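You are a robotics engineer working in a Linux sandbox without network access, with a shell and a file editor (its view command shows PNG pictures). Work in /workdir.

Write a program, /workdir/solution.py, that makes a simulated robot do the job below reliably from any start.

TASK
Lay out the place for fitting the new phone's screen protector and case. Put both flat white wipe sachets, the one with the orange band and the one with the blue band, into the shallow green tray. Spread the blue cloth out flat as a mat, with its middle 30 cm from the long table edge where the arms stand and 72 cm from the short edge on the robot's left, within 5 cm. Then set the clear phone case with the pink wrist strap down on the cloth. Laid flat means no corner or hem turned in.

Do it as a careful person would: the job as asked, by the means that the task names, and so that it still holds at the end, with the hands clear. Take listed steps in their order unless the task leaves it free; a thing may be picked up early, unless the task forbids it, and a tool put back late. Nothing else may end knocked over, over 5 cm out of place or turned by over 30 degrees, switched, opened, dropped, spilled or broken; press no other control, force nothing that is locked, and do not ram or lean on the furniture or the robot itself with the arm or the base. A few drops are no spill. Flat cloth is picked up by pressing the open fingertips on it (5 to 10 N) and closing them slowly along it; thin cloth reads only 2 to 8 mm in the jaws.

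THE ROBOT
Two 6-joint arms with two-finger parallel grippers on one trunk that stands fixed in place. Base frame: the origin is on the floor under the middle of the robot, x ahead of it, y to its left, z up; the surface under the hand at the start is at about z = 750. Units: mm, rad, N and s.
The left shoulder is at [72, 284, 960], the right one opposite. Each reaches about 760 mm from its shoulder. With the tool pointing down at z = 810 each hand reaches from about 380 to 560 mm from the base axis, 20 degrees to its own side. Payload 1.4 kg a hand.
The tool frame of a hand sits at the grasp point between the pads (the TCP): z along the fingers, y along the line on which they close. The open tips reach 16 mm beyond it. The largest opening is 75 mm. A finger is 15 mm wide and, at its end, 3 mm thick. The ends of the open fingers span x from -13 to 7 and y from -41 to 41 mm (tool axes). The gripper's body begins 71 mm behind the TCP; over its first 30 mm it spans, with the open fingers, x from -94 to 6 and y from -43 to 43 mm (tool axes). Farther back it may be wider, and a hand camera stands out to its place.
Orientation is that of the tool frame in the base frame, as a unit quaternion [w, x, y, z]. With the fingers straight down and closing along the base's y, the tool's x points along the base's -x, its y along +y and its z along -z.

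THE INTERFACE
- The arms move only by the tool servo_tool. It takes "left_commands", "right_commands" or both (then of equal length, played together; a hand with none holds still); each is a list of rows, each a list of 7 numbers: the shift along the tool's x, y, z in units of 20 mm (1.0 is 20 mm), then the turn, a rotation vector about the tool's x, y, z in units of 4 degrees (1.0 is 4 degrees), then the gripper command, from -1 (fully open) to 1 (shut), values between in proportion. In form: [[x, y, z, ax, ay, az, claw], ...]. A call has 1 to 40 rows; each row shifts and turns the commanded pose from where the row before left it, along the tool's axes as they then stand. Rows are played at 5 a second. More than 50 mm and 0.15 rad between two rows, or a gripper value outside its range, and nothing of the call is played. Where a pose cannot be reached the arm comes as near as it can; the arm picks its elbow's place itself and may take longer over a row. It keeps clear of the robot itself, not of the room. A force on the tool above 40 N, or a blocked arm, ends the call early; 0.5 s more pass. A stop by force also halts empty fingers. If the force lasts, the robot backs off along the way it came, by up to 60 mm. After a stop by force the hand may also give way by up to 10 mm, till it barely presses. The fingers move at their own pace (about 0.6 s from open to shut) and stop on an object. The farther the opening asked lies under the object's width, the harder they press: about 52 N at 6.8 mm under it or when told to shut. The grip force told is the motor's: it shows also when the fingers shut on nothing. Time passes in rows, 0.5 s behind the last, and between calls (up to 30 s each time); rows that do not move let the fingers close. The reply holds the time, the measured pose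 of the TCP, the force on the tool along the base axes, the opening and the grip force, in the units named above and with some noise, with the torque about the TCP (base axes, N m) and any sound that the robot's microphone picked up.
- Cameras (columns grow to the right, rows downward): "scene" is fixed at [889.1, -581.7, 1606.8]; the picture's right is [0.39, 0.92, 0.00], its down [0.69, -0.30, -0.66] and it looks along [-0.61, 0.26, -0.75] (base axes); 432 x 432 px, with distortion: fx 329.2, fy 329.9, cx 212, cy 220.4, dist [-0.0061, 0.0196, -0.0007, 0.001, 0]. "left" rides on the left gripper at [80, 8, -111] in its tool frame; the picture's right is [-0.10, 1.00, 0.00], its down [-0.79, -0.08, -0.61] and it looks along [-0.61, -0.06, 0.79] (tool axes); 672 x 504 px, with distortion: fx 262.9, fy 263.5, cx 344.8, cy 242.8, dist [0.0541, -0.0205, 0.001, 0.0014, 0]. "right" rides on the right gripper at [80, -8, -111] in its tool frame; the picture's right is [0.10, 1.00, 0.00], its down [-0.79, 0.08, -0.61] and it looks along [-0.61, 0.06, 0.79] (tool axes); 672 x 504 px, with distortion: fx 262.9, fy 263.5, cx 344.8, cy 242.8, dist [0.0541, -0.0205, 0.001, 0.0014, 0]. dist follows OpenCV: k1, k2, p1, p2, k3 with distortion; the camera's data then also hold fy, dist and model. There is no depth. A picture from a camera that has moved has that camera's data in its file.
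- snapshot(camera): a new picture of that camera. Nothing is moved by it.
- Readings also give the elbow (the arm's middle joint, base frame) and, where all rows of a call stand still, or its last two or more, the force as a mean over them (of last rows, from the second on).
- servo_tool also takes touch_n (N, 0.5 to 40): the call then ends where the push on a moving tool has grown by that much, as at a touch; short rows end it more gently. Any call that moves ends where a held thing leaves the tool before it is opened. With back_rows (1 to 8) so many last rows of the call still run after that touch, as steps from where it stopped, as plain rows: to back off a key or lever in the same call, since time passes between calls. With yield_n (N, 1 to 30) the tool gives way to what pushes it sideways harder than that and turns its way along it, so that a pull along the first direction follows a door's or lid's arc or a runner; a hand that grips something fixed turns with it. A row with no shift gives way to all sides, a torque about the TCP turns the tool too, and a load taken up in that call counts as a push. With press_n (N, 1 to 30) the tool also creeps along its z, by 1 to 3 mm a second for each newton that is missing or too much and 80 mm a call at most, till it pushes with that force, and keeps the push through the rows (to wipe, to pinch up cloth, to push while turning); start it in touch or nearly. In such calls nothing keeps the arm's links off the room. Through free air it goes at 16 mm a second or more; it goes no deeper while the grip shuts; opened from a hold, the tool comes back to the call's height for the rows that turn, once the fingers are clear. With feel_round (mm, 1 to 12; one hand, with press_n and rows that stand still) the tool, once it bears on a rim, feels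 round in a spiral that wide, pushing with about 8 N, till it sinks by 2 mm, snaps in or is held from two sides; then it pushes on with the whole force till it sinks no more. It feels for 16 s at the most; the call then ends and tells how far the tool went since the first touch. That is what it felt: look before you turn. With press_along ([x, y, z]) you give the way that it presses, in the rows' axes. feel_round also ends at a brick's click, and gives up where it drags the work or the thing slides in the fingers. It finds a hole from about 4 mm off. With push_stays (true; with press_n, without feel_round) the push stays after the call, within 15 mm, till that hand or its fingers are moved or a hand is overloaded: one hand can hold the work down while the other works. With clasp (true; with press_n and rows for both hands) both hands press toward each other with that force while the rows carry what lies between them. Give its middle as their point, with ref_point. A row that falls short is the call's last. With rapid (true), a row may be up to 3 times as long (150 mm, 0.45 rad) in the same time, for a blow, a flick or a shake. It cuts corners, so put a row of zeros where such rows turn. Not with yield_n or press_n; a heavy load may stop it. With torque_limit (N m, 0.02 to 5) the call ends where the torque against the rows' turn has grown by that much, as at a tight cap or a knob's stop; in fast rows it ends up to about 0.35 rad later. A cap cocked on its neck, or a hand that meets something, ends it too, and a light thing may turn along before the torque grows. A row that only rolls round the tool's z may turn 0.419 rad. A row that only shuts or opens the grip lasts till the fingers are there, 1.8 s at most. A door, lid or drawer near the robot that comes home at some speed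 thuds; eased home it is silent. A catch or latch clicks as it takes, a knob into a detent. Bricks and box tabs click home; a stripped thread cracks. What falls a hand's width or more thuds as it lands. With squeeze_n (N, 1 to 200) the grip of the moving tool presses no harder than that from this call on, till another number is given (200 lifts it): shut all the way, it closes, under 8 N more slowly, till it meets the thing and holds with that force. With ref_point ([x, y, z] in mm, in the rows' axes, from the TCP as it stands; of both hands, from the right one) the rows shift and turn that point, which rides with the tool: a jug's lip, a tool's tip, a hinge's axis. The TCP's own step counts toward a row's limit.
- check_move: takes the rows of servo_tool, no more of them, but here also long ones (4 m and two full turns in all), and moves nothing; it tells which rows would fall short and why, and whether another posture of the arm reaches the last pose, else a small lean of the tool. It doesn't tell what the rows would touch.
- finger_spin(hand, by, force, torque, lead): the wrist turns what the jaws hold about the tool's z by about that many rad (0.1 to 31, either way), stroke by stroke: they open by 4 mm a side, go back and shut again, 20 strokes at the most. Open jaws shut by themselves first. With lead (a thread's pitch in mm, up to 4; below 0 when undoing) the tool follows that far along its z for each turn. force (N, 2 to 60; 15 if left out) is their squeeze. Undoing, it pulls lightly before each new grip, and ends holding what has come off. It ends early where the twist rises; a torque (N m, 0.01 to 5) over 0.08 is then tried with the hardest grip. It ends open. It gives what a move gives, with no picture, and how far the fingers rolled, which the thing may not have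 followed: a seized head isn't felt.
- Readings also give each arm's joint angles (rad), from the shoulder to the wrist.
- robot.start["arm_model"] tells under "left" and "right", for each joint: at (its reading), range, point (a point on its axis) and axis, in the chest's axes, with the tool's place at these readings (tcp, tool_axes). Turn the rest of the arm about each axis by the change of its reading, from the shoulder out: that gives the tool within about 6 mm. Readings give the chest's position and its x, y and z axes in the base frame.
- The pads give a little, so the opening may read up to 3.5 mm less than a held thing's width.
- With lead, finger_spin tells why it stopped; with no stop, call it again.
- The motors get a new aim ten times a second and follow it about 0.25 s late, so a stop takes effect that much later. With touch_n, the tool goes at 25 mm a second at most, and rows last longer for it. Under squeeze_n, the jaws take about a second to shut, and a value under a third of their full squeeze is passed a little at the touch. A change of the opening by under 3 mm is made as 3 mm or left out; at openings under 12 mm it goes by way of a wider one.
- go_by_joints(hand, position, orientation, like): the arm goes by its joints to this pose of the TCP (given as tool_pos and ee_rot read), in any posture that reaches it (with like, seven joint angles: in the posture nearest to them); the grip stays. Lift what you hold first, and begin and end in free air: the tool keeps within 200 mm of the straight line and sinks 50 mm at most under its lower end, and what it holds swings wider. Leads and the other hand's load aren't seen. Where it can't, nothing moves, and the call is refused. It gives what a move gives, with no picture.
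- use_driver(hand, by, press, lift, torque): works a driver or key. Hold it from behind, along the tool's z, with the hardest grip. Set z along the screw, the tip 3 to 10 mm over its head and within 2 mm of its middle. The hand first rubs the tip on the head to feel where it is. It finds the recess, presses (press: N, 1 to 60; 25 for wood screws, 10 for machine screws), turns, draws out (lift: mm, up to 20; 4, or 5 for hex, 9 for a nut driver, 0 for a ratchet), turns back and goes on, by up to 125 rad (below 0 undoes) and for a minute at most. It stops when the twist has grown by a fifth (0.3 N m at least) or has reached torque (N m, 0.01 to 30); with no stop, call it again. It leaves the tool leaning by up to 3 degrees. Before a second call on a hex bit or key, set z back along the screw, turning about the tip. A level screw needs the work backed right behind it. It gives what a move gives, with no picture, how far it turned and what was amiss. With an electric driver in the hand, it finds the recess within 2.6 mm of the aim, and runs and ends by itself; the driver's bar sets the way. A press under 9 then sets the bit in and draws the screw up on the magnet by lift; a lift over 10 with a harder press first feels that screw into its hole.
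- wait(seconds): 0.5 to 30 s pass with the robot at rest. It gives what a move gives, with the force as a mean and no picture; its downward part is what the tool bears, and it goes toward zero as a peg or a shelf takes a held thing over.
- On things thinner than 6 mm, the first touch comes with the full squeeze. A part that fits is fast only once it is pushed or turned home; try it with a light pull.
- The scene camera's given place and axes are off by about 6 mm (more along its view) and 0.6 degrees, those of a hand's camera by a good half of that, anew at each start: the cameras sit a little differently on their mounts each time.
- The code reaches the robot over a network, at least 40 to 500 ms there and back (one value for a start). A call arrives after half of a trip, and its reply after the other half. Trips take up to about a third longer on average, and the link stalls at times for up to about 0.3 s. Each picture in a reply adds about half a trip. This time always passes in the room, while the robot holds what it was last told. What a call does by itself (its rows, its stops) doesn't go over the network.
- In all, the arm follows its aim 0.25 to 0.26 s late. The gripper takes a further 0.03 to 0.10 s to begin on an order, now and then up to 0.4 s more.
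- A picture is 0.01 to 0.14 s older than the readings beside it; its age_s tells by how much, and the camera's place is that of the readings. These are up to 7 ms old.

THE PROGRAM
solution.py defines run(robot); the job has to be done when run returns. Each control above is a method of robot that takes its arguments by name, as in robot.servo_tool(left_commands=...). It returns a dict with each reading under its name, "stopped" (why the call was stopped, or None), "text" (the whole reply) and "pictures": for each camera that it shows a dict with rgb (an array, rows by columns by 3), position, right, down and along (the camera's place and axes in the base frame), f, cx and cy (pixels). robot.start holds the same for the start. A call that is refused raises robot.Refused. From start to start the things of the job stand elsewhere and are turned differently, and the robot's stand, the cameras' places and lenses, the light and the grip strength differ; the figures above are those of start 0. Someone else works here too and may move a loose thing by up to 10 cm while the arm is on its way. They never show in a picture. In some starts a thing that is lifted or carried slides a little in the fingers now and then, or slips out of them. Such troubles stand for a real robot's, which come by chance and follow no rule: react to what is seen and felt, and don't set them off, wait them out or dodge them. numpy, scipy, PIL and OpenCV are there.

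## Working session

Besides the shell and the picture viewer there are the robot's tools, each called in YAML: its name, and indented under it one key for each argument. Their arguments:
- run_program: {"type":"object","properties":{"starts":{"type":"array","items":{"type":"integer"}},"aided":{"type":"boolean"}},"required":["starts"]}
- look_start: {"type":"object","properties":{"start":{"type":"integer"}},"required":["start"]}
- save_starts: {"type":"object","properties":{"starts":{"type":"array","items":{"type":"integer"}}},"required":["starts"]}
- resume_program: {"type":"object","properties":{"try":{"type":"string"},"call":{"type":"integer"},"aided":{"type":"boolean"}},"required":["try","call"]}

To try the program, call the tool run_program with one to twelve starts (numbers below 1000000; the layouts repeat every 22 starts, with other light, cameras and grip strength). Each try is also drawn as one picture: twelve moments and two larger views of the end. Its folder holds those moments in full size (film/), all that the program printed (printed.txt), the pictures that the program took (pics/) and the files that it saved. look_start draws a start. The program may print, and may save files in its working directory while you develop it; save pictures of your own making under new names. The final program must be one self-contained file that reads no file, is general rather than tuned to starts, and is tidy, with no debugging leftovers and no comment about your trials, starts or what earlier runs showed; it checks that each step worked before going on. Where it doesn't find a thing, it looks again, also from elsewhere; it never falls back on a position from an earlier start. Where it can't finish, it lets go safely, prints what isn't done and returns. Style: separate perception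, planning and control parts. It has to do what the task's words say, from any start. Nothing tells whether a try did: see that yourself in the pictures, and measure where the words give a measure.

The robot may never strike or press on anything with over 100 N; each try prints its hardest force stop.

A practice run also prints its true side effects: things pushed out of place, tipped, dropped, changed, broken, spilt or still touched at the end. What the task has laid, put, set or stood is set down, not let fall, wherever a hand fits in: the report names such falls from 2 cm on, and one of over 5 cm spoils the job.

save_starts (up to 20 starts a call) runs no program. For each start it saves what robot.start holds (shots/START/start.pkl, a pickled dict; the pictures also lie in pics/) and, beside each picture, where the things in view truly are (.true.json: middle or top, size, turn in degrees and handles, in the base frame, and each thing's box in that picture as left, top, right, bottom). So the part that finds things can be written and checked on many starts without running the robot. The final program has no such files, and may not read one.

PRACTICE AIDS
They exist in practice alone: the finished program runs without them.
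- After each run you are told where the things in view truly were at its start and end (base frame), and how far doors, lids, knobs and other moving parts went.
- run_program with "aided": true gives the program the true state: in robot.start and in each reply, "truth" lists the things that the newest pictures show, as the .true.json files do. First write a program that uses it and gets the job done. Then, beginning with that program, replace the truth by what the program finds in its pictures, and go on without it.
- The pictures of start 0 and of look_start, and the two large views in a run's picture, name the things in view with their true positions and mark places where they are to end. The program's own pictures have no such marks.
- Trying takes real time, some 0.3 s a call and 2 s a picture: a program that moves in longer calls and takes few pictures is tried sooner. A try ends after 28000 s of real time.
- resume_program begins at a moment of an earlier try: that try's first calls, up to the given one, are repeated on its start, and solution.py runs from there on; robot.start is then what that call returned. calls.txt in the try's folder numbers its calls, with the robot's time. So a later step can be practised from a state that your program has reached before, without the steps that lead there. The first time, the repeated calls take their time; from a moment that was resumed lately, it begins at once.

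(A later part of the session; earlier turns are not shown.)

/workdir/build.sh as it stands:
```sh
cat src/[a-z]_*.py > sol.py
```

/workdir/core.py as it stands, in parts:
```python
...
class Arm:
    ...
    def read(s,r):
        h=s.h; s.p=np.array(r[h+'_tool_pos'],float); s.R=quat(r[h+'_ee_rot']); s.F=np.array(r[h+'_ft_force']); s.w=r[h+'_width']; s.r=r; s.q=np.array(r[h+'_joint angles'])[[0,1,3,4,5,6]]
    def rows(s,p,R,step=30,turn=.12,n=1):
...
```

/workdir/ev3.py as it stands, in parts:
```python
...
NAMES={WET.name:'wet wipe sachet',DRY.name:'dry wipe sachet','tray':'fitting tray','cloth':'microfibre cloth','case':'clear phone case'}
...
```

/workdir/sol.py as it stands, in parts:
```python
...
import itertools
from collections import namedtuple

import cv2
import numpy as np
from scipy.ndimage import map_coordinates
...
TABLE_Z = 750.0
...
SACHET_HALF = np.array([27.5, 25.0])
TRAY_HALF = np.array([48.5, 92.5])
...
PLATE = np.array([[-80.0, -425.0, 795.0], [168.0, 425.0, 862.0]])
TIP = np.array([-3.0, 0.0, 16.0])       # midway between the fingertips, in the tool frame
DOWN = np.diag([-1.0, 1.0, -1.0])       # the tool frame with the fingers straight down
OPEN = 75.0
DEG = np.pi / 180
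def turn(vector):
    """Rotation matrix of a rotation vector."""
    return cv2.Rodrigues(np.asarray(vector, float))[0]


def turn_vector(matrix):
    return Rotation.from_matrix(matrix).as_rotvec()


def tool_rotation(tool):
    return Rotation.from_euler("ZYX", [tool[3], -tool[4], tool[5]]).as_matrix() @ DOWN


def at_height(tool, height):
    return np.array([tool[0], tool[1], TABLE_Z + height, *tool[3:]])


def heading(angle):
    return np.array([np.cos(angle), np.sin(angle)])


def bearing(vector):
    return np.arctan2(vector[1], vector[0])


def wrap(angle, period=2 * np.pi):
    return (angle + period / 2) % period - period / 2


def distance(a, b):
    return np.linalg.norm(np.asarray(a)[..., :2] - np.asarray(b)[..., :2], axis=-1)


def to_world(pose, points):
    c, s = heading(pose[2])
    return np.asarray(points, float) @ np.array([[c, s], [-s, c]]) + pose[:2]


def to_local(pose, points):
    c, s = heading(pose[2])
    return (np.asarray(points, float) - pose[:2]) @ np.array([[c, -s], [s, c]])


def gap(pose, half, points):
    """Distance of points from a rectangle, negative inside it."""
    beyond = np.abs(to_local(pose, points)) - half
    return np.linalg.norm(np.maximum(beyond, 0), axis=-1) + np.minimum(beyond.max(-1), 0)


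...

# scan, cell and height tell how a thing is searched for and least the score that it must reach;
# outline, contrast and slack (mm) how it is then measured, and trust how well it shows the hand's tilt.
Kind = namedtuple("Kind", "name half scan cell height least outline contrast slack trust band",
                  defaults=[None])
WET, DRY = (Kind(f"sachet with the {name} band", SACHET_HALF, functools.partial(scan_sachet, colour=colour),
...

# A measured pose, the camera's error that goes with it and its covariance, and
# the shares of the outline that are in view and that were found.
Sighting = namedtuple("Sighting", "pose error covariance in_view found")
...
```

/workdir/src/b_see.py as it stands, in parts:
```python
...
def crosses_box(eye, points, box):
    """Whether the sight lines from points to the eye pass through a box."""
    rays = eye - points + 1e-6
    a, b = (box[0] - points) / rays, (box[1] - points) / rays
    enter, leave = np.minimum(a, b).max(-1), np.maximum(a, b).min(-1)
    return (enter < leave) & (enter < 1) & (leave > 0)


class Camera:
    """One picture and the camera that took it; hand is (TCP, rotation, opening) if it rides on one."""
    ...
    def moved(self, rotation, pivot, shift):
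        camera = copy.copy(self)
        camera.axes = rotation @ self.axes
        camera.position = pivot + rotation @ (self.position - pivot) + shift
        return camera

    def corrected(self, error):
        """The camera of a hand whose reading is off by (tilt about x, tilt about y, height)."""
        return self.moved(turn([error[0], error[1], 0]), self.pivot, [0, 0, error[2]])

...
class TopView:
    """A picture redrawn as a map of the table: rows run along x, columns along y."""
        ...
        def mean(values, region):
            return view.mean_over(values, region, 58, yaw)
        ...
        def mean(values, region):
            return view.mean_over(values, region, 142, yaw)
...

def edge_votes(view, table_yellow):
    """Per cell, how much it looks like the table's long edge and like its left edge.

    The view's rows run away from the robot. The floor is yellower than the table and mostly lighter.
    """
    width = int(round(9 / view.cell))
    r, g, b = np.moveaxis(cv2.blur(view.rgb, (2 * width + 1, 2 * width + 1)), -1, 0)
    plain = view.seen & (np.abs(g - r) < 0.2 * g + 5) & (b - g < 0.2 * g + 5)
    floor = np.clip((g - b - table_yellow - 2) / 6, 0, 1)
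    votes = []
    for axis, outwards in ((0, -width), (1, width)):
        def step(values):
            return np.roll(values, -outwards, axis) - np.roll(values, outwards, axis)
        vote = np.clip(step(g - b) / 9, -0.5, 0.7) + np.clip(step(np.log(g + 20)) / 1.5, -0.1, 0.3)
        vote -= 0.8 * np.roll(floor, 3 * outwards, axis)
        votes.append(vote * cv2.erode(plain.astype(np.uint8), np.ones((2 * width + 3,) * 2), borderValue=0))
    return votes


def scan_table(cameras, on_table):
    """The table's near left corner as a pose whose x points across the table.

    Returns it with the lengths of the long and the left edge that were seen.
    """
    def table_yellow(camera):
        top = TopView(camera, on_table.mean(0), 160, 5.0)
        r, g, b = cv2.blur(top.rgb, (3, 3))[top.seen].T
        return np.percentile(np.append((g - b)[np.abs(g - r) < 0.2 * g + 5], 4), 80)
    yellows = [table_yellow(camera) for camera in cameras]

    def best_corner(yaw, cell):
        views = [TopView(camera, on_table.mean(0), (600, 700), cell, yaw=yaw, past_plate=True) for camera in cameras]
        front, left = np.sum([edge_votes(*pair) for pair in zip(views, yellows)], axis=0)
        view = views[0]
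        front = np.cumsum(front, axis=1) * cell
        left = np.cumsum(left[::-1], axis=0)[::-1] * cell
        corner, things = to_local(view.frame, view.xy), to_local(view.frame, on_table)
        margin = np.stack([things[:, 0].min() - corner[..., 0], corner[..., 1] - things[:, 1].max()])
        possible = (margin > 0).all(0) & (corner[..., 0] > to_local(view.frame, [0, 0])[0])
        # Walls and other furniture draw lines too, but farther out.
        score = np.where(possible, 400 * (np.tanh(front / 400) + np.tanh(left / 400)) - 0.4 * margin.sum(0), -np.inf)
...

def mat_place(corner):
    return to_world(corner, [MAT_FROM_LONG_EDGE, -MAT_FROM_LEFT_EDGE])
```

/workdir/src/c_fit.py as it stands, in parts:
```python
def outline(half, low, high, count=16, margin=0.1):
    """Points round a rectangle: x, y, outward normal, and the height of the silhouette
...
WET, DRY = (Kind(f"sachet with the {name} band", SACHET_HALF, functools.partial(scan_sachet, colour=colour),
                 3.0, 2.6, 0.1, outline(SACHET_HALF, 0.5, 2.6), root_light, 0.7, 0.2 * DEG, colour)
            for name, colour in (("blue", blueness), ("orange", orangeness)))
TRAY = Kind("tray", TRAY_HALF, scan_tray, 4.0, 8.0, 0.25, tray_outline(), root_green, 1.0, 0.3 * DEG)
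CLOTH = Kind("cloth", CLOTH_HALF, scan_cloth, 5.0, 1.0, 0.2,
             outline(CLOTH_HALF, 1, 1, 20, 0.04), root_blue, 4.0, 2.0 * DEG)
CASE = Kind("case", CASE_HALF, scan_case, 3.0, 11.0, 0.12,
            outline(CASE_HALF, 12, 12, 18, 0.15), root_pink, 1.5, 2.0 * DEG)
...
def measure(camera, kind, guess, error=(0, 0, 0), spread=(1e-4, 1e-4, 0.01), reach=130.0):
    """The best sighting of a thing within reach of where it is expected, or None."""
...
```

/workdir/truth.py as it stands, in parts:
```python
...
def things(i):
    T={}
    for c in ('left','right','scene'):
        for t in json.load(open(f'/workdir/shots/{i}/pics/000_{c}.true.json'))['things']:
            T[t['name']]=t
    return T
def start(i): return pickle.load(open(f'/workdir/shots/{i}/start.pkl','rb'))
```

View /workdir/m.png

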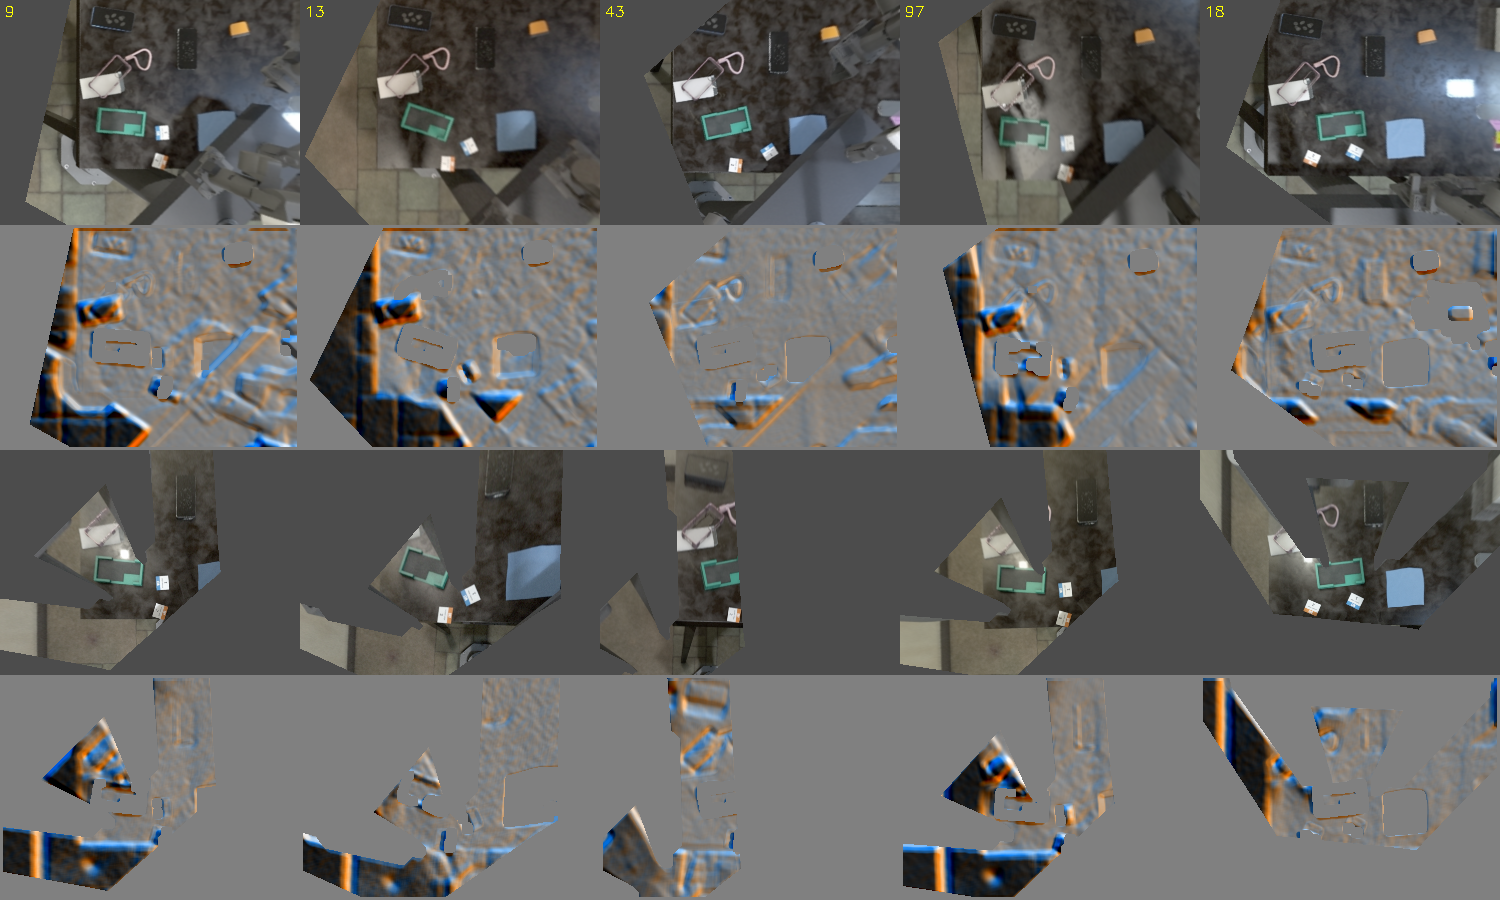

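```bash
cd /workdir && cat > src/d_plan.py <<'E'
# ------------------------------------------------------------------ planning

HAND_POINTS = np.array([[x, side * y, z] for side in (-1, 0, 1) for x, y, z in (
    (-3, 41, 16), (6, 52, -40), (6, 58, -71), (-45, 50, -71), (-94, 45, -71), (70, 22, -90), (104, 22, -115))])
EYE = np.array([80.0, 0.0, -111.0])     # a hand's camera in the tool frame


class Chain:
    """Kinematics of one arm, from the model that the robot gives at the start."""

    def __init__(self, start, side):
        model, chest = start["arm_model"][side], np.array(start["chest position"], float)
        self.moving = np.ptp(model["range"], axis=1) > 0
        self.rest, self.limits, self.points, self.axes = (
            np.array(model[key], float)[self.moving] for key in ("at", "range", "point", "axis"))
        self.points += chest
        self.axes /= np.linalg.norm(self.axes, axis=1, keepdims=True)
        self.tcp, self.tool_axes = model["tcp"] + chest, np.array(model["tool_axes"]).T
        self.base = self.points[0, :2]
        self.obstacles = [PLATE, np.array([[*(self.base - 50), PLATE[1, 2]], [*(self.base + 50), 1020]])]

    def forward(self, joints):
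        """The TCP, the tool's rotation and the Jacobian."""
        rotation, shift, axes, points = np.eye(3), np.zeros(3), [], []
        for axis, point, angle in zip(self.axes, self.points, joints - self.rest):
            axes.append(rotation @ axis)
            points.append(rotation @ point + shift)
            step = turn(axis * angle)
            shift = shift + rotation @ (point - step @ point)
            rotation = rotation @ step
        tcp = rotation @ self.tcp + shift
        return tcp, rotation @ self.tool_axes, np.r_[np.cross(axes, tcp - points).T, np.array(axes).T]

    def solve(self, tool):
        """The joints that come nearest to a tool pose, and by how many mm they miss it."""
        rotation = tool_rotation(tool)
        tcp = tool[:3] - rotation @ TIP
        _, swing, _, roll, _, _ = self.to_polar(tool)
        rest_swing = bearing(self.points[3, :2] - self.base)
        rest_roll = wrap(bearing(-self.tool_axes[:, 0]) - rest_swing)
        joints = self.rest.copy()
        joints[0] += np.sign(self.axes[0, 2]) * (swing - rest_swing)
        joints[-1] += np.sign(self.axes[-1, 2]) * (roll - rest_roll)
        for _ in range(30):
            joints = np.clip(joints, *self.limits.T)
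            now, now_rotation, jacobian = self.forward(joints)
            miss = np.r_[tcp - now, 200 * turn_vector(rotation @ now_rotation.T)]
            if np.linalg.norm(miss) < 0.5:
                break
            jacobian[3:] *= 200
            step = jacobian.T @ np.linalg.solve(jacobian @ jacobian.T + 50 * np.eye(6), miss)
            joints = joints + step * min(1, 0.4 / np.abs(step).max())
        return joints, np.linalg.norm(miss)

    def to_polar(self, tool):
        swing = bearing(tool[:2] - self.base)
        return np.array([distance(tool, self.base), swing, tool[2], wrap(tool[3] - swing), *tool[4:]])

    def from_polar(self, polar):
        radius, swing, z, roll, forwards, left = polar
        return np.array([*(self.base + radius * heading(swing)), z, swing + roll, forwards, left])

    def route(self, start, end, step=30.0):
        """Tool poses from start to end that swing round the arm's base, at most step mm apart."""
        a, b = self.to_polar(start), self.to_polar(end)
        fine = np.array([self.from_polar(a + (b - a) * t) for t in np.linspace(0, 1, 11)])
        change = np.diff(fine, axis=0) * 10
        count = max(np.linalg.norm(change[:, :3], axis=1).max() / step,
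                    np.linalg.norm(change[:, 3:], axis=1).max() / (step / 270))
        return [self.from_polar(a + (b - a) * t) for t in np.linspace(0, 1, int(count) + 2)[1:]]

    def clearance(self, tool):
        """How far the hand stays from the robot's plate and the arm's foot."""
        points = tool[:3] + (HAND_POINTS - TIP) @ tool_rotation(tool).T
        beyond = np.array([np.maximum(box[0] - points, points - box[1]) for box in self.obstacles])
        return (np.linalg.norm(np.maximum(beyond, 0), axis=-1) + np.minimum(beyond.max(-1), 0)).min()

    def strain(self, tool, rise=35.0):
        """The cost of working at a tool pose and up to rise mm above it; infinite if that cannot be done."""
        radius, _, _, roll, forwards, left = polar = self.to_polar(tool)
        clearance = self.clearance(tool)
        if abs(roll) > 1.95 or radius > 740 or clearance < 0:
            return np.inf
        joints, miss = self.solve(self.from_polar(polar + [8, 0, rise, 0, 0, 0]))
        spare = np.minimum(joints - self.limits[:, 0], self.limits[:, 1] - joints).min()
        if miss > 1 or spare < 0.06:
            return np.inf
        return ((roll / 1.5) ** 2 + (forwards / 0.35) ** 2 + (left / 0.3) ** 2
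                + max(0, 20 - clearance) / 5 + 6 * max(0, 0.5 - spare) ** 2)


def hidden_share(tool, points):
    """How many of these points on the table the plate hides from the camera of a hand at this pose."""
    eye = tool[:3] + tool_rotation(tool) @ (EYE - TIP)
    return crosses_box(eye, np.c_[points, np.full(len(points), TABLE_Z)], PLATE).mean()


def fingertips(tool, opening):
    """Corners of the two fingertips on the table."""
    return to_world(tool[[0, 1, 3]], list(itertools.product((-8, 8), (-opening / 2 - 3, opening / 2 + 3))))


def room(points, things, corner):
    """The least distance of points from the things and from the table's edges."""
    on_table = to_local(corner, points) * [1, -1]
    return min([on_table.min() - 10] + [gap(pose, kind.half, points).min() for kind, pose in things])


def cheapest(options):
    """Options, given as (cost, option), from the cheapest on, without the impossible ones."""
    return [option for cost, option in sorted(options, key=lambda pair: pair[0]) if np.isfinite(cost)]


def grip_width(tool, sachet):
    return 2 * SACHET_HALF[int(abs(wrap(tool[3] - sachet[2], np.pi)) < np.pi / 4)]


def slot_options(chain, tray, lean, others):
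    """Where a hand that leans so can set a sachet into the tray, as (cost, tool pose)."""
    for along, quarter in itertools.product((-38, 0, 38), range(4)):
        tool = np.array([*to_world(tray, [0, along]), TABLE_Z + 4, tray[2] + quarter * np.pi / 2, lean, 0])
        overlap = sum(max(0, 68 - distance(tool, other)) / 3 for other in others)
        yield chain.strain(tool) + 2.0 * (quarter % 2) + 4.0 * (along == 0) + overlap, tool


def sachet_options(chain, sachet, tray, other_sachets, things, corner):
    """Ways to take a sachet by two opposite edges and set it into the tray, as (cost, (pick, place))."""
    rim = to_world(sachet, WET.outline[:, :2])
    for lean in np.array([0, -12, -24, 12, 22, 30]) * DEG:
        picks = []
        for quarter in range(4):
            tool = np.array([*sachet[:2], TABLE_Z, sachet[2] + quarter * np.pi / 2, lean, 0])
            cramped = np.clip(10 - room(fingertips(tool, OPEN), things, corner), 0, 30) / 2
            hidden = 10 * hidden_share(at_height(tool, 25), rim)
            picks.append((chain.strain(tool) + 0.5 * (quarter % 2) + cramped + hidden, tool))
        picks = [pick for pick in picks if np.isfinite(pick[0])]
        if picks:
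            place_cost, place = min(slot_options(chain, tray, lean, other_sachets), key=lambda pair: pair[0])
            yield from ((cost + place_cost, (pick, place)) for cost, pick in picks)


E
cat > src/e_control.py <<'E'
# ------------------------------------------------------------------- control

class Setback(Exception):
    """A step did not work out; the job looks again and retries it."""


class Misreading:
    """The tilt and height by which a hand is off its readings, learnt as offsets of the joints."""

    DRIFT = np.array([0.7 * DEG, 0.7 * DEG, 2.5])

    def __init__(self, chain):
        self.chain = chain
        self.offsets = np.zeros(9)
        self.covariance = np.diag(np.r_[np.array([0.5, 0.7, 0.7, 2.5, 2.5, 2.5]) * DEG, 0, 0, 3] ** 2)

    def _effect(self, joints):
        return np.c_[self.chain.forward(joints)[2][[3, 4, 2]], np.eye(3)]

    def at(self, joints):
        return self._effect(joints) @ self.offsets

    def spread(self, joints):
        effect = self._effect(joints)
        return np.sqrt(np.diag(effect @ self.covariance @ effect.T) + 4 * self.DRIFT ** 2)

    def learn(self, joints, error, covariance):
        self.covariance[6:, 6:] += np.diag(self.DRIFT ** 2)
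        effect = self._effect(joints)
        gain = self.covariance @ effect.T @ np.linalg.inv(effect @ self.covariance @ effect.T + covariance)
        self.offsets += gain @ (error - effect @ self.offsets)
        self.covariance -= gain @ effect @ self.covariance


class Arm:
    """Moves one hand to tool poses. Each move starts from the readings, as the soft joints trail their aim."""

    def __init__(self, robot, side):
        self.robot, self.side = robot, side
        self.chain = Chain(robot.start, side)
        self.misreading = Misreading(self.chain)
        self._read(robot.start)
        self.opening = min(self.width, OPEN)

    def _read(self, reply):
        w, x, y, z = reply[f"{self.side}_ee_rot"]
        self.tcp = np.array(reply[f"{self.side}_tool_pos"], float)
        self.rotation = Rotation.from_quat([x, y, z, w]).as_matrix()
        self.joints = np.array(reply[f"{self.side}_joint angles"], float)[self.chain.moving]
        self.width = reply[f"{self.side}_width"]
        self.stopped = reply["stopped"]

    @property
    def tool(self):
        """The best estimate of the hand's true pose."""
        error = self.misreading.at(self.joints)
        rotation = turn([error[0], error[1], 0]) @ self.rotation
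        yaw, backwards, left = Rotation.from_matrix(rotation @ DOWN).as_euler("ZYX")
        return np.array([*(self.tcp + [0, 0, error[2]] + rotation @ TIP), yaw, -backwards, left])

    @property
    def height(self):
        return self.tool[2] - TABLE_Z

    def _rows(self, tools, opening):
        rows, tcp, rotation = [], self.tcp, self.rotation
        for tool in tools:
            error, aim = self.misreading.at(self.chain.solve(tool)[0]), tool_rotation(tool)
            next_tcp = tool[:3] - aim @ TIP - [0, 0, error[2]]
            next_rotation = turn([error[0], error[1], 0]).T @ aim
            rows.append([*(rotation.T @ (next_tcp - tcp) / 20),
                         *(turn_vector(rotation.T @ next_rotation) / (4 * DEG)), 1 - 2 * opening / OPEN])
            tcp, rotation = next_tcp, next_rotation
        return np.array(rows).tolist()

    def _play(self, rows, **options):
        for first in range(0, len(rows), 40):
            self._read(self.robot.servo_tool(**{f"{self.side}_commands": rows[first:first + 40]}, **options))
            if self.stopped:
                break

    def can_visit(self, tools, opening):
        """Whether the robot itself finds the routes through these tool poses in reach."""
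        path = [self.tool]
        for tool in tools:
            path += self.chain.route(path[-1], tool, 120.0)
        reply = self.robot.check_move(**{f"{self.side}_commands": self._rows(path[1:41], opening)})
        return "fall short" not in reply["text"]

    def move(self, tool, step=30.0, within=8.0):
        """Go to a tool pose through free air, and correct what the joints fall short by."""
        for _ in range(4):
            self._play(self._rows(self.chain.route(self.tool, tool, step), self.opening))
            if self.stopped:
                raise Setback(f"the {self.side} hand was stopped: {self.stopped}")
            miss = max(np.linalg.norm(self.tool[:3] - tool[:3]), 150 * np.abs(wrap(self.tool[3:] - tool[3:])).max())
            if miss < within:
                return
        if miss > within + 10:
            raise Setback(f"the {self.side} hand fell short of its aim")

    def rise(self, height, step=20.0):
        """Go straight up to at least this height over the table."""
        for _ in range(4):
            missing = height - self.height
            if missing < 4:
                return
            self.shift([0, 0, missing], step)

    def shift(self, vector, step, **options):
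        """Move the aim along a straight line."""
        count = int(np.linalg.norm(vector) / step) + 1
        row = [*(self.rotation.T @ vector / count / 20), 0, 0, 0, 1 - 2 * self.opening / OPEN]
        self._play(np.array([row] * count).tolist(), **options)

    def travel(self, tool, opening, within=8.0):
        """Take the empty hand to a tool pose, over everything on the table."""
        if distance(self.tool, tool) > 40 or abs(wrap(self.tool[3] - tool[3])) > 0.3:
            self.rise(45)
        self.opening = opening
        self.move(tool, within=within)

    def downwards(self):
        return (self.rotation.T @ [0, 0, -1]).tolist()

    def press(self, force, rows=4):
        self._play([[0, 0, 0, 0, 0, 0, 1 - 2 * self.opening / OPEN]] * rows, press_n=force, press_along=self.downwards())

    def set_fingers(self, openings, **options):
        self.opening = openings[-1]
        self._play([[0, 0, 0, 0, 0, 0, float(1 - 2 * opening / OPEN)] for opening in openings], **options)

    def camera(self):
        picture = self.robot.snapshot(camera=self.side)["pictures"][self.side]
        return Camera(picture, (self.tcp, self.rotation, self.width))

    def sight(self, camera, kind, guess, reach=130.0):
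        """Measure a thing in a picture of this hand, and learn from it how the hand truly stands."""
        spread = self.misreading.spread(self.joints)
        seen = measure(camera, kind, guess, self.misreading.at(self.joints), spread if kind.trust else spread / 10, reach)
        if seen and kind.trust and seen.found > 0.45:
            self.misreading.learn(self.joints, seen.error, seen.covariance + np.diag(np.array([1, 1, 100]) * kind.trust) ** 2)
        return seen


E
sed -i 's/root_blue, 4.0, 2.0 \* DEG)/root_blue, 4.0, None)/' src/c_fit.py
sh build.sh
cat > pl1.py <<'E'
import sys,time
from ev3 import *
def layout(i):
    T={}
    for k in range(i%22,102,22): T.update(things(k))
    P={k.name:np.array([*T[NAMES[k.name]]['centre'][:2],T[NAMES[k.name]].get('yaw',T['clear middle patch']['yaw']+4.5)*DEG]) for k in(WET,DRY,TRAY,CLOTH,CASE)}
    p=T['clear middle patch']; yaw=(p['yaw']+90)*DEG; corner=np.array([*to_world(np.array([*p['top'][:2],yaw]),[-300,720]),yaw])
    return P,corner,{h:Chain(start(i),h) for h in('left','right')}
def ft(t): return '(%d %d y%d p%d s%d)'%(t[0],t[1],wrap(t[3])/DEG,round(t[4]/DEG),round(t[5]/DEG))
if __name__=='__main__':
  for i in range(22):
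    P,corner,C=layout(i); out='%2d'%i; t0=time.time()
    for k,o in((WET,DRY),(DRY,WET)):
        th=[(x,P[x.name]) for x in(o,TRAY,CLOTH,CASE)]
        opts=[(c,h,a) for h in C for c,a in sachet_options(C[h],P[k.name],P['tray'],[P[o.name]],th,corner)]
        c,h,(a,b)=min(opts,key=lambda x:x[0]); P[k.name]=b[[0,1,3]]
        out+=' | %s %.1f %s cl%d rm%d %s'%(h[0],c,ft(a),C[h].clearance(a),room(fingertips(a,75),th,corner),ft(b))
    print(out,'%.1fs'%(time.time()-t0))
E
python3 pl1.py
```

```text
 0 | r 0.7 (301 -40 y33 p0 s0) cl36 rm39 (442 -65 y-36 p0 s0) | l 0.8 (372 95 y-29 p12 s0) cl78 rm17 (487 -4 y-36 p12 s0) 0.8s
 1 | l 3.4 (211 84 y-21 p-24 s0) cl19 rm29 (357 272 y-9 p-24 s0) | l 5.4 (198 232 y33 p-24 s0) cl13 rm9 (344 197 y-9 p-24 s0) 0.2s
 2 | l 6.5 (237 114 y-29 p-12 s0) cl16 rm0 (354 424 y-17 p-12 s0) | l 1.6 (243 289 y-15 p-12 s0) cl22 rm14 (377 497 y-17 p-12 s0) 0.2s
 3 | l 0.6 (376 134 y31 p0 s0) cl106 rm69 (294 436 y58 p0 s0) | l 1.0 (253 228 y-1 p-12 s0) cl35 rm33 (359 395 y58 p-12 s0) 0.2s
 4 | l 0.9 (359 0 y-68 p0 s0) cl133 rm53 (473 87 y48 p0 s0) | r 9.7 (330 86 y124 p22 s0) cl95 rm-2 (530 36 y48 p22 s0) 0.9s
 5 | r 0.6 (284 -194 y49 p0 s0) cl35 rm34 (464 -176 y38 p0 s0) | r 3.7 (434 83 y111 p22 s0) cl205 rm14 (511 -235 y38 p22 s0) 0.5s
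 6 | l 0.4 (299 78 y-67 p0 s0) cl71 rm40 (310 378 y63 p0 s0) | l 0.6 (273 206 y-29 p0 s0) cl19 rm36 (379 345 y63 p0 s0) 0.5s
 7 | r 1.2 (358 -164 y-36 p0 s0) cl93 rm15 (457 -108 y-47 p0 s0) | l 5.9 (479 57 y-86 p22 s0) cl250 rm5 (514 -57 y-47 p22 s0) 0.6s
 8 | l 1.3 (339 138 y-20 p0 s0) cl65 rm26 (313 402 y96 p0 s0) | l 1.1 (270 301 y36 p0 s0) cl19 rm15 (388 409 y96 p0 s0) 0.2s
 9 | r 1.5 (293 -126 y49 p0 s0) cl42 rm44 (415 -61 y-49 p0 s0) | r 11.6 (218 -38 y117 p22 s0) cl2 rm1 (474 -12 y-49 p22 s0) 0.5s
10 | l 0.2 (266 138 y-75 p0 s0) cl39 rm14 (378 218 y-11 p0 s0) | l 0.7 (267 245 y-12 p0 s0) cl19 rm40 (393 293 y-11 p0 s0) 0.5s
11 | l 0.4 (256 112 y-101 p0 s0) cl26 rm24 (360 319 y9 p0 s0) | l 1.4 (247 445 y3 p-12 s0) cl31 rm38 (347 394 y9 p-12 s0) 0.3s
12 | l 1.9 (239 182 y4 p-12 s0) cl21 rm17 (411 168 y-78 p-12 s0) | l 1.1 (343 353 y-3 p0 s0) cl69 rm96 (486 183 y-78 p0 s0) 0.4s
13 | r 1.4 (334 -145 y-18 p0 s0) cl60 rm30 (490 -111 y-63 p0 s0) | r 9.9 (346 -37 y132 p22 s0) cl109 rm1 (559 -78 y26 p22 s0) 0.8s
14 | l 0.5 (281 160 y-47 p0 s0) cl30 rm35 (357 382 y24 p0 s0) | l 1.6 (253 444 y-9 p-12 s0) cl33 rm28 (388 313 y24 p-12 s0) 0.3s
15 | l 11.2 (233 28 y30 p-12 s0) cl13 rm-4 (311 420 y85 p-12 s0) | l 0.6 (294 303 y13 p0 s0) cl25 rm29 (386 415 y85 p0 s0) 0.2s
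16 | r 1.4 (314 -187 y-38 p0 s0) cl52 rm23 (389 -71 y-44 p0 s0) | l 3.3 (385 121 y-24 p12 s0) cl88 rm4 (442 -16 y-44 p12 s0) 0.4s
17 | l 1.0 (344 144 y-47 p0 s0) cl90 rm36 (298 264 y-92 p0 s0) | l 4.2 (210 384 y24 p-24 s0) cl18 rm25 (373 261 y-92 p-24 s0) 0.4s
18 | l 0.6 (298 102 y-26 p0 s0) cl30 rm38 (402 199 y6 p0 s0) | l 0.9 (272 274 y-22 p0 s0) cl19 rm38 (411 124 y6 p0 s0) 0.4s
19 | l 0.7 (378 65 y-76 p0 s0) cl151 rm26 (409 310 y-3 p0 s0) | l 0.6 (301 313 y-4 p0 s0) cl30 rm51 (414 385 y-3 p0 s0) 0.4s
20 | l 1.5 (242 124 y-3 p-12 s0) cl24 rm21 (358 277 y-11 p-12 s0) | l 1.3 (256 281 y-13 p-12 s0) cl35 rm29 (373 352 y-11 p-12 s0) 0.6s
21 | r 1.9 (240 -160 y77 p0 s0) cl13 rm34 (427 -144 y-32 p0 s0) | r 3.9 (299 -23 y127 p0 s0) cl39 rm4 (468 -79 y-32 p0 s0) 0.6s
```

```bash
cd /workdir && python3 - <<'E'
s=open('src/d_plan.py').read()
a=s.index('def slot_options')
s=s[:a]+'''def slot_options(chain, tray, others):
    """Where a hand can set a sachet into the tray, beside the other sachets, as (cost, tool pose)."""
    for along, quarter, lean in itertools.product((-38, 38), range(4), np.array([-12, 0, 12, 22, 30]) * DEG):
        tool = np.array([*to_world(tray, [0, along]), TABLE_Z + 4, tray[2] + quarter * np.pi / 2, lean, 0])
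        overlap = sum(max(0, 68 - distance(tool, other)) / 3 for other in others)
        cost = chain.strain(tool) + 2.5 * (quarter % 2) + overlap
        if np.isfinite(cost):
            yield cost, tool


def tipping_cost(pick, place):
    """A sachet tips with the hand, so the hand should lean alike at both ends."""
    change = abs(place[4] - pick[4])
    return (change / (10 * DEG)) ** 2 if change < 26 * DEG else np.inf


def sachet_options(chain, sachet, tray, other_sachets, things, corner):
    """Ways to take a sachet by two opposite edges and set it into the tray, as (cost, [pick, place])."""
    rim, slots = to_world(sachet, WET.outline[:, :2]), list(slot_options(chain, tray, other_sachets))
    for lean, quarter in itertools.product(np.array([-24, -12, 0, 12, 22, 30]) * DEG, range(4)):
        pick = np.array([*sachet[:2], TABLE_Z, sachet[2] + quarter * np.pi / 2, lean, 0])
        cramped = np.clip(10 - room(fingertips(pick, OPEN), things, corner), 0, 30) / 2
        cost = chain.strain(pick) + 0.5 * (quarter % 2) + cramped + 10 * hidden_share(at_height(pick, 25), rim)
        yield from ((cost + more + tipping_cost(pick, place), [pick, place]) for more, place in slots)


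'''
open('src/d_plan.py','w').write(s)
E
sh build.sh; python3 pl1.py | grep -E '^ ?(1|2|4|5|7|9|13|15|16|17|21) '
python3 - <<'E'
from pl1 import *
P,c,C=layout(0); ch=C['left']
for r,h,p in [(230,260,15),(200,250,0),(200,300,15),(170,300,15),(200,350,30),(330,190,0),(380,190,0),(400,200,10),(430,190,20),(250,200,0)]:
    t=ch.from_polar([r,.2,750+h,0,p*DEG,0]); q,m=ch.solve(t); print(r,h,p,q,round(m,1),round(ch.clearance(t)))
E
```

```text
 1 | l 3.5 (211 84 y-21 p-24 s0) cl19 rm29 (357 272 y-9 p-12 s0) | l 5.5 (198 232 y33 p-24 s0) cl13 rm9 (344 197 y-9 p-12 s0) 0.4s
 2 | l 6.5 (237 114 y-29 p-12 s0) cl16 rm0 (354 424 y-17 p-12 s0) | l 1.6 (243 289 y-15 p-12 s0) cl22 rm14 (377 497 y-17 p-12 s0) 0.1s
 4 | l 0.9 (359 0 y-68 p0 s0) cl133 rm53 (473 87 y48 p0 s0) | r 9.7 (330 86 y124 p22 s0) cl95 rm-2 (530 36 y48 p22 s0) 0.6s
 5 | r 0.6 (284 -194 y49 p0 s0) cl35 rm34 (464 -176 y38 p0 s0) | r 3.7 (434 83 y111 p22 s0) cl205 rm14 (511 -235 y38 p22 s0) 0.5s
 7 | r 1.2 (358 -164 y-36 p0 s0) cl93 rm15 (457 -108 y-47 p0 s0) | l 5.9 (479 57 y-86 p22 s0) cl250 rm5 (514 -57 y-47 p22 s0) 0.6s
 9 | r 1.5 (293 -126 y49 p0 s0) cl42 rm44 (415 -61 y-49 p0 s0) | r 11.6 (218 -38 y117 p22 s0) cl2 rm1 (474 -12 y-49 p22 s0) 0.3s
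13 | r 1.4 (334 -145 y-18 p0 s0) cl60 rm30 (490 -111 y-63 p0 s0) | r 10.4 (346 -37 y132 p22 s0) cl109 rm1 (559 -78 y26 p22 s0) 0.5s
15 | l 11.2 (233 28 y30 p-12 s0) cl13 rm-4 (311 420 y85 p-12 s0) | l 0.6 (294 303 y13 p0 s0) cl25 rm29 (386 415 y85 p0 s0) 0.1s
16 | r 1.4 (314 -187 y-38 p0 s0) cl52 rm23 (389 -71 y-44 p0 s0) | l 3.3 (385 121 y-24 p12 s0) cl88 rm4 (442 -16 y-44 p12 s0) 0.3s
17 | l 1.0 (344 144 y-47 p0 s0) cl90 rm36 (298 264 y-92 p0 s0) | l 4.5 (210 384 y24 p-24 s0) cl18 rm25 (373 261 y-92 p-12 s0) 0.4s
21 | r 1.9 (240 -160 y77 p0 s0) cl13 rm34 (427 -144 y-32 p0 s0) | r 3.9 (299 -23 y127 p0 s0) cl39 rm4 (468 -79 y-32 p0 s0) 0.4s
230 260 15 [-0.2 -0.2  1.8  1.3  1.6 -0. ] 0.0 96
200 250 0 [-0.2 -0.1  1.8  1.5  1.6 -0. ] 0.0 111
200 300 15 [-0.2 -0.3  1.7  1.5  1.6 -0. ] 0.1 122
170 300 15 [-0.2 -0.4  1.8  1.5  1.6 -0. ] 0.3 115
200 350 30 [-0.2 -0.5  1.7  1.4  1.6 -0. ] 0.0 138
330 190 0 [-0.2  0.4  1.5  1.3  1.6 -0. ] 0.1 173
380 190 0 [-0.2  0.6  1.1  1.4  1.6 -0. ] 0.3 221
400 200 10 [-0.2  0.5  1.3  1.2  1.6 -0. ] 0.0 217
430 190 20 [-0.2  0.4  1.4  1.   1.6 -0. ] 0.3 226
250 200 0 [-0.2  0.1  1.8  1.3  1.6 -0. ] 0.1 105
```

```bash
cd /workdir && python3 - <<'E'
s=open('src/b_see.py').read()
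a=s.index('def edge_votes'); b=s.index('def mat_place')
s=s[:a]+'''def edge_votes(view, table_yellow):
    """Per cell, how much it looks like the table's long edge and like its left edge.

    The view's rows run away from the robot. The floor is yellower than the table and mostly lighter.
    """
    width = int(round(9 / view.cell))
    r, g, b = np.moveaxis(cv2.blur(view.rgb, (2 * width + 1, 2 * width + 1)), -1, 0)
    plain = (np.abs(g - r) < 0.2 * g + 5) & (b - g < 0.2 * g + 5)
    usable = cv2.erode(plain.astype(np.uint8), np.ones((2 * width + 1,) * 2))
    usable &= cv2.erode(view.seen.astype(np.uint8), np.ones((4 * width + 1,) * 2), borderValue=0)
    floor = np.clip((g - b - table_yellow - 2) / 6, 0, 1) * np.clip((150 - g) / 30, 0, 1)
    votes = []
    for axis, outwards in ((0, -width), (1, width)):
        def step(values):
            return np.roll(values, -outwards, axis) - np.roll(values, outwards, axis)
        vote = np.clip(step(g - b) / 9, -0.5, 0.7) + np.clip(step(np.log(g + 20)) / 1.5, -0.1, 0.3)
        votes.append((vote - 0.5 * np.roll(floor, 3 * outwards, axis)) * usable)
    return votes


def corner_scores(cameras, centre, yaw, cell):
    """For each cell of a map turned by yaw, how well the table's two edges would fit if it were their corner."""
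    votes = []
    for camera in cameras:
        view = TopView(camera, centre, (600, 700), cell, yaw=yaw, past_plate=True)
        r, g, b = view.rgb[view.seen & (distance(view.xy, centre) < 190)].T
        grey = np.abs(g - r) < 0.2 * g + 5
        votes.append(edge_votes(view, np.percentile(np.append((g - b)[grey], 4), 75)))
    front, left = np.sum(votes, axis=0) * cell
    lengths = np.stack([np.cumsum(front, axis=1), np.cumsum(left[::-1], axis=0)[::-1]])
    return view, 500 * np.tanh(lengths / 500).sum(0)


def scan_table(scene, hand_cameras, on_table):
    """The table's near left corner as a pose whose x points across the table.

    All pictures together choose the corner; the scene picture, which shows the longer stretches, refines it.
    """
    def best(cameras, yaws, cell, penalty):
        found = []
        for yaw in yaws:
            view, score = corner_scores(cameras, on_table.mean(0), yaw, cell)
            score = score - penalty(view)
            found.append((score.max(), np.array([*view.xy.reshape(-1, 2)[score.argmax()], yaw])))
        return max(found, key=lambda pair: pair[0])[1]

    def far_out(view):
        """Walls and other furniture draw lines too, but farther from the things."""
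        corner, things = to_local(view.frame, view.xy), to_local(view.frame, on_table)
        margin = np.stack([things[:, 0].min() - corner[..., 0], corner[..., 1] - things[:, 1].max()])
        possible = (margin > 0).all(0) & (corner[..., 0] > to_local(view.frame, [0, 0])[0])
        return np.where(possible, 0.4 * margin.sum(0), np.inf)

    def off_rough(view):
        return (distance(view.xy, rough) / 3) ** 2 + ((view.frame[2] - rough[2]) / (0.7 * DEG)) ** 2
    rough = best([scene, *hand_cameras], np.arange(-70, 71, 2) * DEG, 7.0, far_out)
    return best([scene], rough[2] + np.arange(-3, 3.1, 0.25) * DEG, 3.0, off_rough)


'''+s[b:]
open('src/b_see.py','w').write(s)
s=open('src/e_control.py').read()
s=s.replace('''    def rise(self''','''    def lower(self, tool, step=8.0):
        """Go the last way down to a tool pose, where the hand may come to bear on something."""
        self._play(self._rows(self.chain.route(self.tool, tool, step), self.opening))

    def rise(self''')
open('src/e_control.py','w').write(s)
s=open('src/d_plan.py').read()
s=s.replace('''def grip_width''','''def follow(tool, old, new):
    """A tool pose that keeps its place on a thing whose pose changes from old to new."""
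    return np.array([*to_world(new, to_local(old, tool[:2])), tool[2], tool[3] + new[2] - old[2], *tool[4:]])


def grip_width''')
open('src/d_plan.py','w').write(s)
E
cat > src/f_job.py <<'E'
# ----------------------------------------------------------------------- job

LOOK_HIGH, LOOK_LOW = 70.0, 22.0    # heights of the fingertips for the first and the last look at a thing
CARRY_HEIGHT = 28.0


class Job:
    def __init__(self, robot):
        self.robot = robot
        self.arms = [Arm(robot, side) for side in ("left", "right")]
        self.poses = {}                 # the last known pose of each thing, by name
        self.not_there = []             # (name, place) where a close look found nothing
        self.failed_grips = []
        self.scene_shift = np.zeros(3)  # brings the scene camera into line with the hands
        self.corner = None

    # Looking

    def park(self):
        for arm in self.arms:
            rest = arm.chain.from_polar([210, np.sign(arm.chain.base[1]) * 0.15, TABLE_Z + 290, 0, 0.3, 0])
            if np.linalg.norm(arm.tool[:3] - rest[:3]) > 30:
                arm.travel(rest, arm.opening, within=30)

    def scene(self):
        return Camera(self.robot.snapshot(camera="scene")["pictures"]["scene"]).moved(np.eye(3), 0, self.scene_shift)

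    def overview(self):
        self.park()
        return self.scene()

    def candidates(self, camera, kind):
        """Likely poses of a thing in a picture, the best first."""
        found = kind.scan(TopView(camera, (400, -30), (450, 680), kind.cell, kind.height))
        doubts = [sum(name == kind.name and distance(pose, place) < 45 for name, place in self.not_there)
                  for _, pose in found]
        scored = [(score * 0.6 ** doubt, pose) for (score, pose), doubt in zip(found, doubts)]
        return cheapest((-score, pose) for score, pose in scored if score > kind.least)

    def lookouts(self):
        """Pictures of the table from both hands, taken from several places in turn."""
        for swing, radius, lean in ((-0.7, 340, 0), (0.3, 300, 0), (-0.3, 450, 0.35), (1.2, 300, 0)):
            for arm in self.arms:
                self.park()
                side = np.sign(arm.chain.base[1])
                arm.travel(arm.chain.from_polar([radius, side * swing, TABLE_Z + 180, 0, lean, 0]), 0, within=30)
                yield arm, arm.camera()

    def find(self, kind, scene=None):
        """Search the table for a thing: in the scene picture and, failing that, with the hands' cameras."""
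        for pose in self.candidates(scene or self.overview(), kind):
            self.poses[kind.name] = pose
            return pose
        for arm, camera in self.lookouts():
            for pose in self.candidates(camera.corrected(arm.misreading.at(arm.joints)), kind):
                if seen := arm.sight(camera, kind, pose, reach=0):
                    self.poses[kind.name] = seen.pose
                    return seen.pose
        self.not_there = [spot for spot in self.not_there if spot[0] != kind.name]
        raise Setback(f"the {kind.name} was not found")

    def pose_of(self, kind):
        return self.poses[kind.name] if kind.name in self.poses else self.find(kind)

    def others(self, *kinds):
        return [(kind, self.poses[kind.name]) for kind in KINDS if kind.name in self.poses and kind not in kinds]

    def survey(self):
        """Find the things and the table's corner."""
        scene = self.overview()
        for _ in range(3):
            tray = self.find(TRAY, scene)
            views = self.view_edges(tray)
            scene = self.overview()
            if distance(self.find(TRAY, scene), tray) < 12:
                break
        if views:
            self.scene_shift[:2] += np.mean([pose[:2] for _, pose in views], axis=0) - tray[:2]
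            scene = self.scene()
        for kind in KINDS:
            self.poses.update((kind.name, pose) for pose in self.candidates(scene, kind)[:1])
        on_table = np.array([self.pose_of(kind)[:2] for kind in (TRAY, CLOTH, CASE)])
        matched = [camera.matched(pose, self.pose_of(TRAY)) for camera, pose in views]
        self.corner = scan_table(scene, matched, on_table)

    def view_edges(self, tray):
        """Pictures of the table's edges that also show the tray, each with the tray's pose in it."""
        arm = min(self.arms, key=lambda arm: distance(tray, arm.chain.base))
        radius, swing = arm.chain.to_polar(np.array([tray[0] - 20, tray[1] - 90, 0, 0, 0, 0]))[:2]
        views = []
        for yaw in np.array([20, 90]) * DEG:
            arm.travel(arm.chain.from_polar([np.clip(radius, 300, 400), swing, TABLE_Z + 170, yaw - swing, 0, 0]), 0, 30)
            camera = arm.camera()
            if seen := arm.sight(camera, TRAY, tray):
                views.append((camera.corrected(seen.error), seen.pose))
        return views

    # Reaching for a thing

    def choose(self, options, opening, arms=None):
        """The arm and the tool poses of the best option that the robot can carry out."""
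        def doubt(tool):
            return 3 * sum(distance(tool, old) < 40 and np.abs(wrap(tool[3:] - old[3:])).max() < 0.15
                           for old in self.failed_grips)
        ranked = cheapest((cost + doubt(tools[0]), (arm, tools))
                          for arm in arms or self.arms for cost, tools in options(arm.chain))
        for arm, tools in ranked[:25]:
            stops = [stop for tool in tools for stop in (at_height(tool, CARRY_HEIGHT), tool, at_height(tool, CARRY_HEIGHT))]
            if arm.can_visit(stops, opening):
                return arm, tools
        raise Setback("no hand can reach it")

    def approach(self, kind, options, opening):
        """Bring a hand just over its grip on a thing, which is measured anew on the way down."""
        for _ in range(4):
            planned = pose = self.pose_of(kind)
            arm, tools = self.choose(lambda chain: options(chain, planned), opening)
            self.park(but=arm)
            for height in (LOOK_HIGH, LOOK_LOW, LOOK_LOW, LOOK_LOW):
                grip = follow(tools[0], planned, pose)
                arm.travel(at_height(grip, height), opening, within=12 if height == LOOK_HIGH else 4)
                seen = arm.sight(arm.camera(), kind, pose)
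                if seen is None:
                    self.not_there.append((kind.name, self.poses.pop(kind.name)))
                    self.failed_grips.append(grip)
                    raise Setback(f"the {kind.name} is not where it was expected")
                self.poses[kind.name] = pose = seen.pose
                grip = follow(tools[0], planned, pose)
                if distance(pose, planned) > 30 or abs(wrap(pose[2] - planned[2])) > 0.25:
                    break
                if height == LOOK_LOW and distance(grip, arm.tool) < 8 and abs(arm.height - height) < 10:
                    return arm, [grip, *tools[1:]]
        raise Setback(f"the hand did not settle over the {kind.name}")

    # The sachets

    def in_tray(self, kind):
        return (kind.name in self.poses
                and gap(self.pose_of(TRAY), TRAY_HALF - [26, 24], self.poses[kind.name][:2]) < 0)

    def put_sachet(self, kind):
        def others():
            return [pose for other, pose in self.others(kind) if other.band]

        def options(chain, pose):
            return sachet_options(chain, pose, self.pose_of(TRAY), others(), self.others(kind), self.corner)
        arm, (pick, place) = self.approach(kind, options, OPEN)
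        width = grip_width(pick, self.poses.pop(kind.name))
        self.failed_grips.append(pick)
        arm.lower(at_height(pick, -4))
        arm.press(10)
        arm.set_fingers([*np.linspace(71, 43, 8), 0, 0, 0], squeeze_n=25)
        arm.rise(CARRY_HEIGHT, 5.0)
        if abs(arm.width - width) > 5:
            raise Setback(f"the {kind.name} was not gripped")
        for _ in range(4):
            tray = self.pose_of(TRAY)
            arm.move(at_height(place, CARRY_HEIGHT), 15.0)
            seen = arm.sight(arm.camera(), TRAY, tray)
            self.poses[TRAY.name] = seen.pose if seen else self.find(TRAY, self.scene())
            place = follow(place, tray, self.pose_of(TRAY))
            if seen and distance(place, arm.tool) < 20:
                break
            _, (place,) = self.choose(lambda chain: [(cost + tipping_cost(pick, tool), [tool]) for cost, tool
                                                     in slot_options(chain, self.pose_of(TRAY), others())], 0, [arm])
        else:
            raise Setback("the tray was not seen under the hand")
        arm.move(at_height(place, CARRY_HEIGHT), 8.0, within=4)
        arm.lower(at_height(place, 4 + 20 * np.sin(abs(place[4] - pick[4]))), 6.0)
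        arm.set_fingers([width + 12] * 4)
        arm.rise(50, 10.0)
        camera, error = arm.camera(), arm.misreading.at(arm.joints)
        seen = measure(camera, kind, np.array([*place[:2], place[3]]), error, (0.02, 0.02, 5))
        if seen:
            self.poses[kind.name] = seen.pose
        if not self.in_tray(kind):
            raise Setback(f"the {kind.name} is not in the tray")


E
python3 - <<'E'
s=open('/workdir/src/f_job.py').read()
s=s.replace('''    def park(self):
        for arm in self.arms:''','''    def park(self, but=None):
        for arm in self.arms:''').replace("if np.linalg.norm(arm.tool[:3] - rest[:3]) > 30:","if arm is not but and np.linalg.norm(arm.tool[:3] - rest[:3]) > 35:").replace('''                self.park()
                side''','''                self.park(but=arm)
                side''')
open('/workdir/src/f_job.py','w').write(s)
s=open('/workdir/src/c_fit.py').read()
s=s.replace('''
# A measured pose''','''KINDS = (WET, DRY, TRAY, CLOTH, CASE)

# A measured pose''')
s=s.replace('''Kind = namedtuple("Kind", "name half scan cell height least outline contrast slack trust band",
                  defaults=[None])''','''@dataclass(eq=False)
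class Kind:
    """How one of the job's things is searched for and then measured."""
    name: str
    half: np.ndarray
    scan: Callable          # searches a top view ...
    cell: float             # ... with cells of this size,
    height: float           # drawn for this height over the table
    least: float            # the least score that counts
    outline: np.ndarray
    contrast: Callable      # the picture channel in which the outline stands out
    slack: float            # how far the real outline may be from the model
    trust: float = None     # how well the thing shows the camera's tilt, if it does
    band: Callable = None   # the colour of a sachet's band

''').replace('''# scan, cell and height tell how a thing is searched for and least the score that it must reach;
# outline, contrast and slack (mm) how it is then measured, and trust how well it shows the hand's tilt.
''','').replace("4.0, None)","4.0)")
open('/workdir/src/c_fit.py','w').write(s)
s=open('/workdir/src/a_head.py').read()
s=s.replace("from collections import namedtuple\n","from collections import namedtuple\nfrom dataclasses import dataclass\nfrom typing import Callable\n")
open('/workdir/src/a_head.py','w').write(s)
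E
sh build.sh
cat > dev.py <<'E'
"""logging wrapper for practice runs"""
import sys,pickle,traceback,numpy as np,sol
from sol import *
np.set_printoptions(precision=1,suppress=True,linewidth=200)
def ft(t): return '(%d %d h%.0f y%.0f p%.1f s%.1f)'%(t[0],t[1],t[2]-750,wrap(t[3])/DEG,t[4]/DEG,t[5]/DEG)
def fp(p): return '(%.0f %.0f %.0f)'%(p[0],p[1],wrap(p[2])/DEG)
TRUTH={}; LOG=[]; N=[0]
class Spy:
    def __init__(s,r): s.r=r; s.start=r.start; s.Refused=r.Refused; s.note(r.start)
    def note(s,r):
        J=r.get('truth') or []
        for t in (J['things'] if isinstance(J,dict) else J): TRUTH[t['name']]=t
    def __getattr__(s,n):
        def f(**k):
            r=getattr(s.r,n)(**k); N[0]+=1; s.note(r); s.last=r
            if n=='check_move' and 'fall short' in r['text']: print('  check:',r['text'][:150].replace('\n',' '))
            return r
        return f
def wrapm(cls,name,after):
    f=getattr(cls,name)
    def g(self,*a,**k):
        r=f(self,*a,**k); after(self,r,*a,**k); return r
    setattr(cls,name,g)
def played(a,_,rows,**k):
    r=a.robot.last
    print('%3d %s %2dr %s w%.1f F%s %s %s'%(N[0],a.side[0],len(rows),ft(a.tool),a.width,np.array(r[a.side+'_ft_force']).round().astype(int),' '.join('%s=%s'%(x,y) for x,y in k.items() if x!='press_along'),a.stopped or ''),*[l for l in r['text'].split('\n') if 'sound' in l or 'heard' in l])
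def sighted(a,s,cam,kind,guess,reach=130.):
    LOG.append(('sight',N[0],kind.name,cam,guess,a.misreading.at(a.joints),s))
    print('%3d  see %s'%(N[0],kind.name[-11:]),'NONE' if s is None else '%s e%s %.2f/%.2f'%(fp(s.pose),s.error*[57.3,57.3,1],s.found,s.in_view),'guess',fp(guess))
def install(robot):
    sys.stdout=open('out.txt','w',buffering=1)
    wrapm(Arm,'_play',played); wrapm(Arm,'sight',sighted)
    wrapm(Job,'choose',lambda j,r,*a,**k:print('    chose',r[0].side,*map(ft,r[1])))
    wrapm(Job,'find',lambda j,r,kind,*a,**k:print('    find',kind.name,fp(r)))
    wrapm(Job,'survey',lambda j,r:print('    survey',{k[-11:]:fp(p) for k,p in j.poses.items()},'corner',fp(j.corner),'mat',mat_place(j.corner),'shift',j.scene_shift))
    st=sol.scan_table
    def scan(*a): r=st(*a); LOG.append(('table',a,r)); return r
    sol.scan_table=scan
    init=Setback.__init__
    Setback.__init__=lambda s,*a:(print('!!! SETBACK',N[0],*a),init(s,*a))[1]
    return Spy(robot)
def save():
    for e in LOG:
        for c in ([e[3]] if e[0]=='sight' else [e[1][0],*e[1][1]]): c.rgb=c.rgb.astype(np.uint8)
    pickle.dump(LOG,open('log.pkl','wb'))
E
cat > solution.py <<'E'
import sys; sys.path.insert(0,'/workdir')
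from dev import *
def run(robot):
    robot=install(robot); j=Job(robot)
    try:
        j.survey()
        for k in (WET,DRY):
            for n in range(3):
                try: j.put_sachet(k); break
                except Setback:
                    for a in j.arms: a.set_fingers([75]*2); a.rise(50)
        j.overview()
    except Exception: traceback.print_exc(file=sys.stdout)
    save()
E
```

```text
(no output)
```

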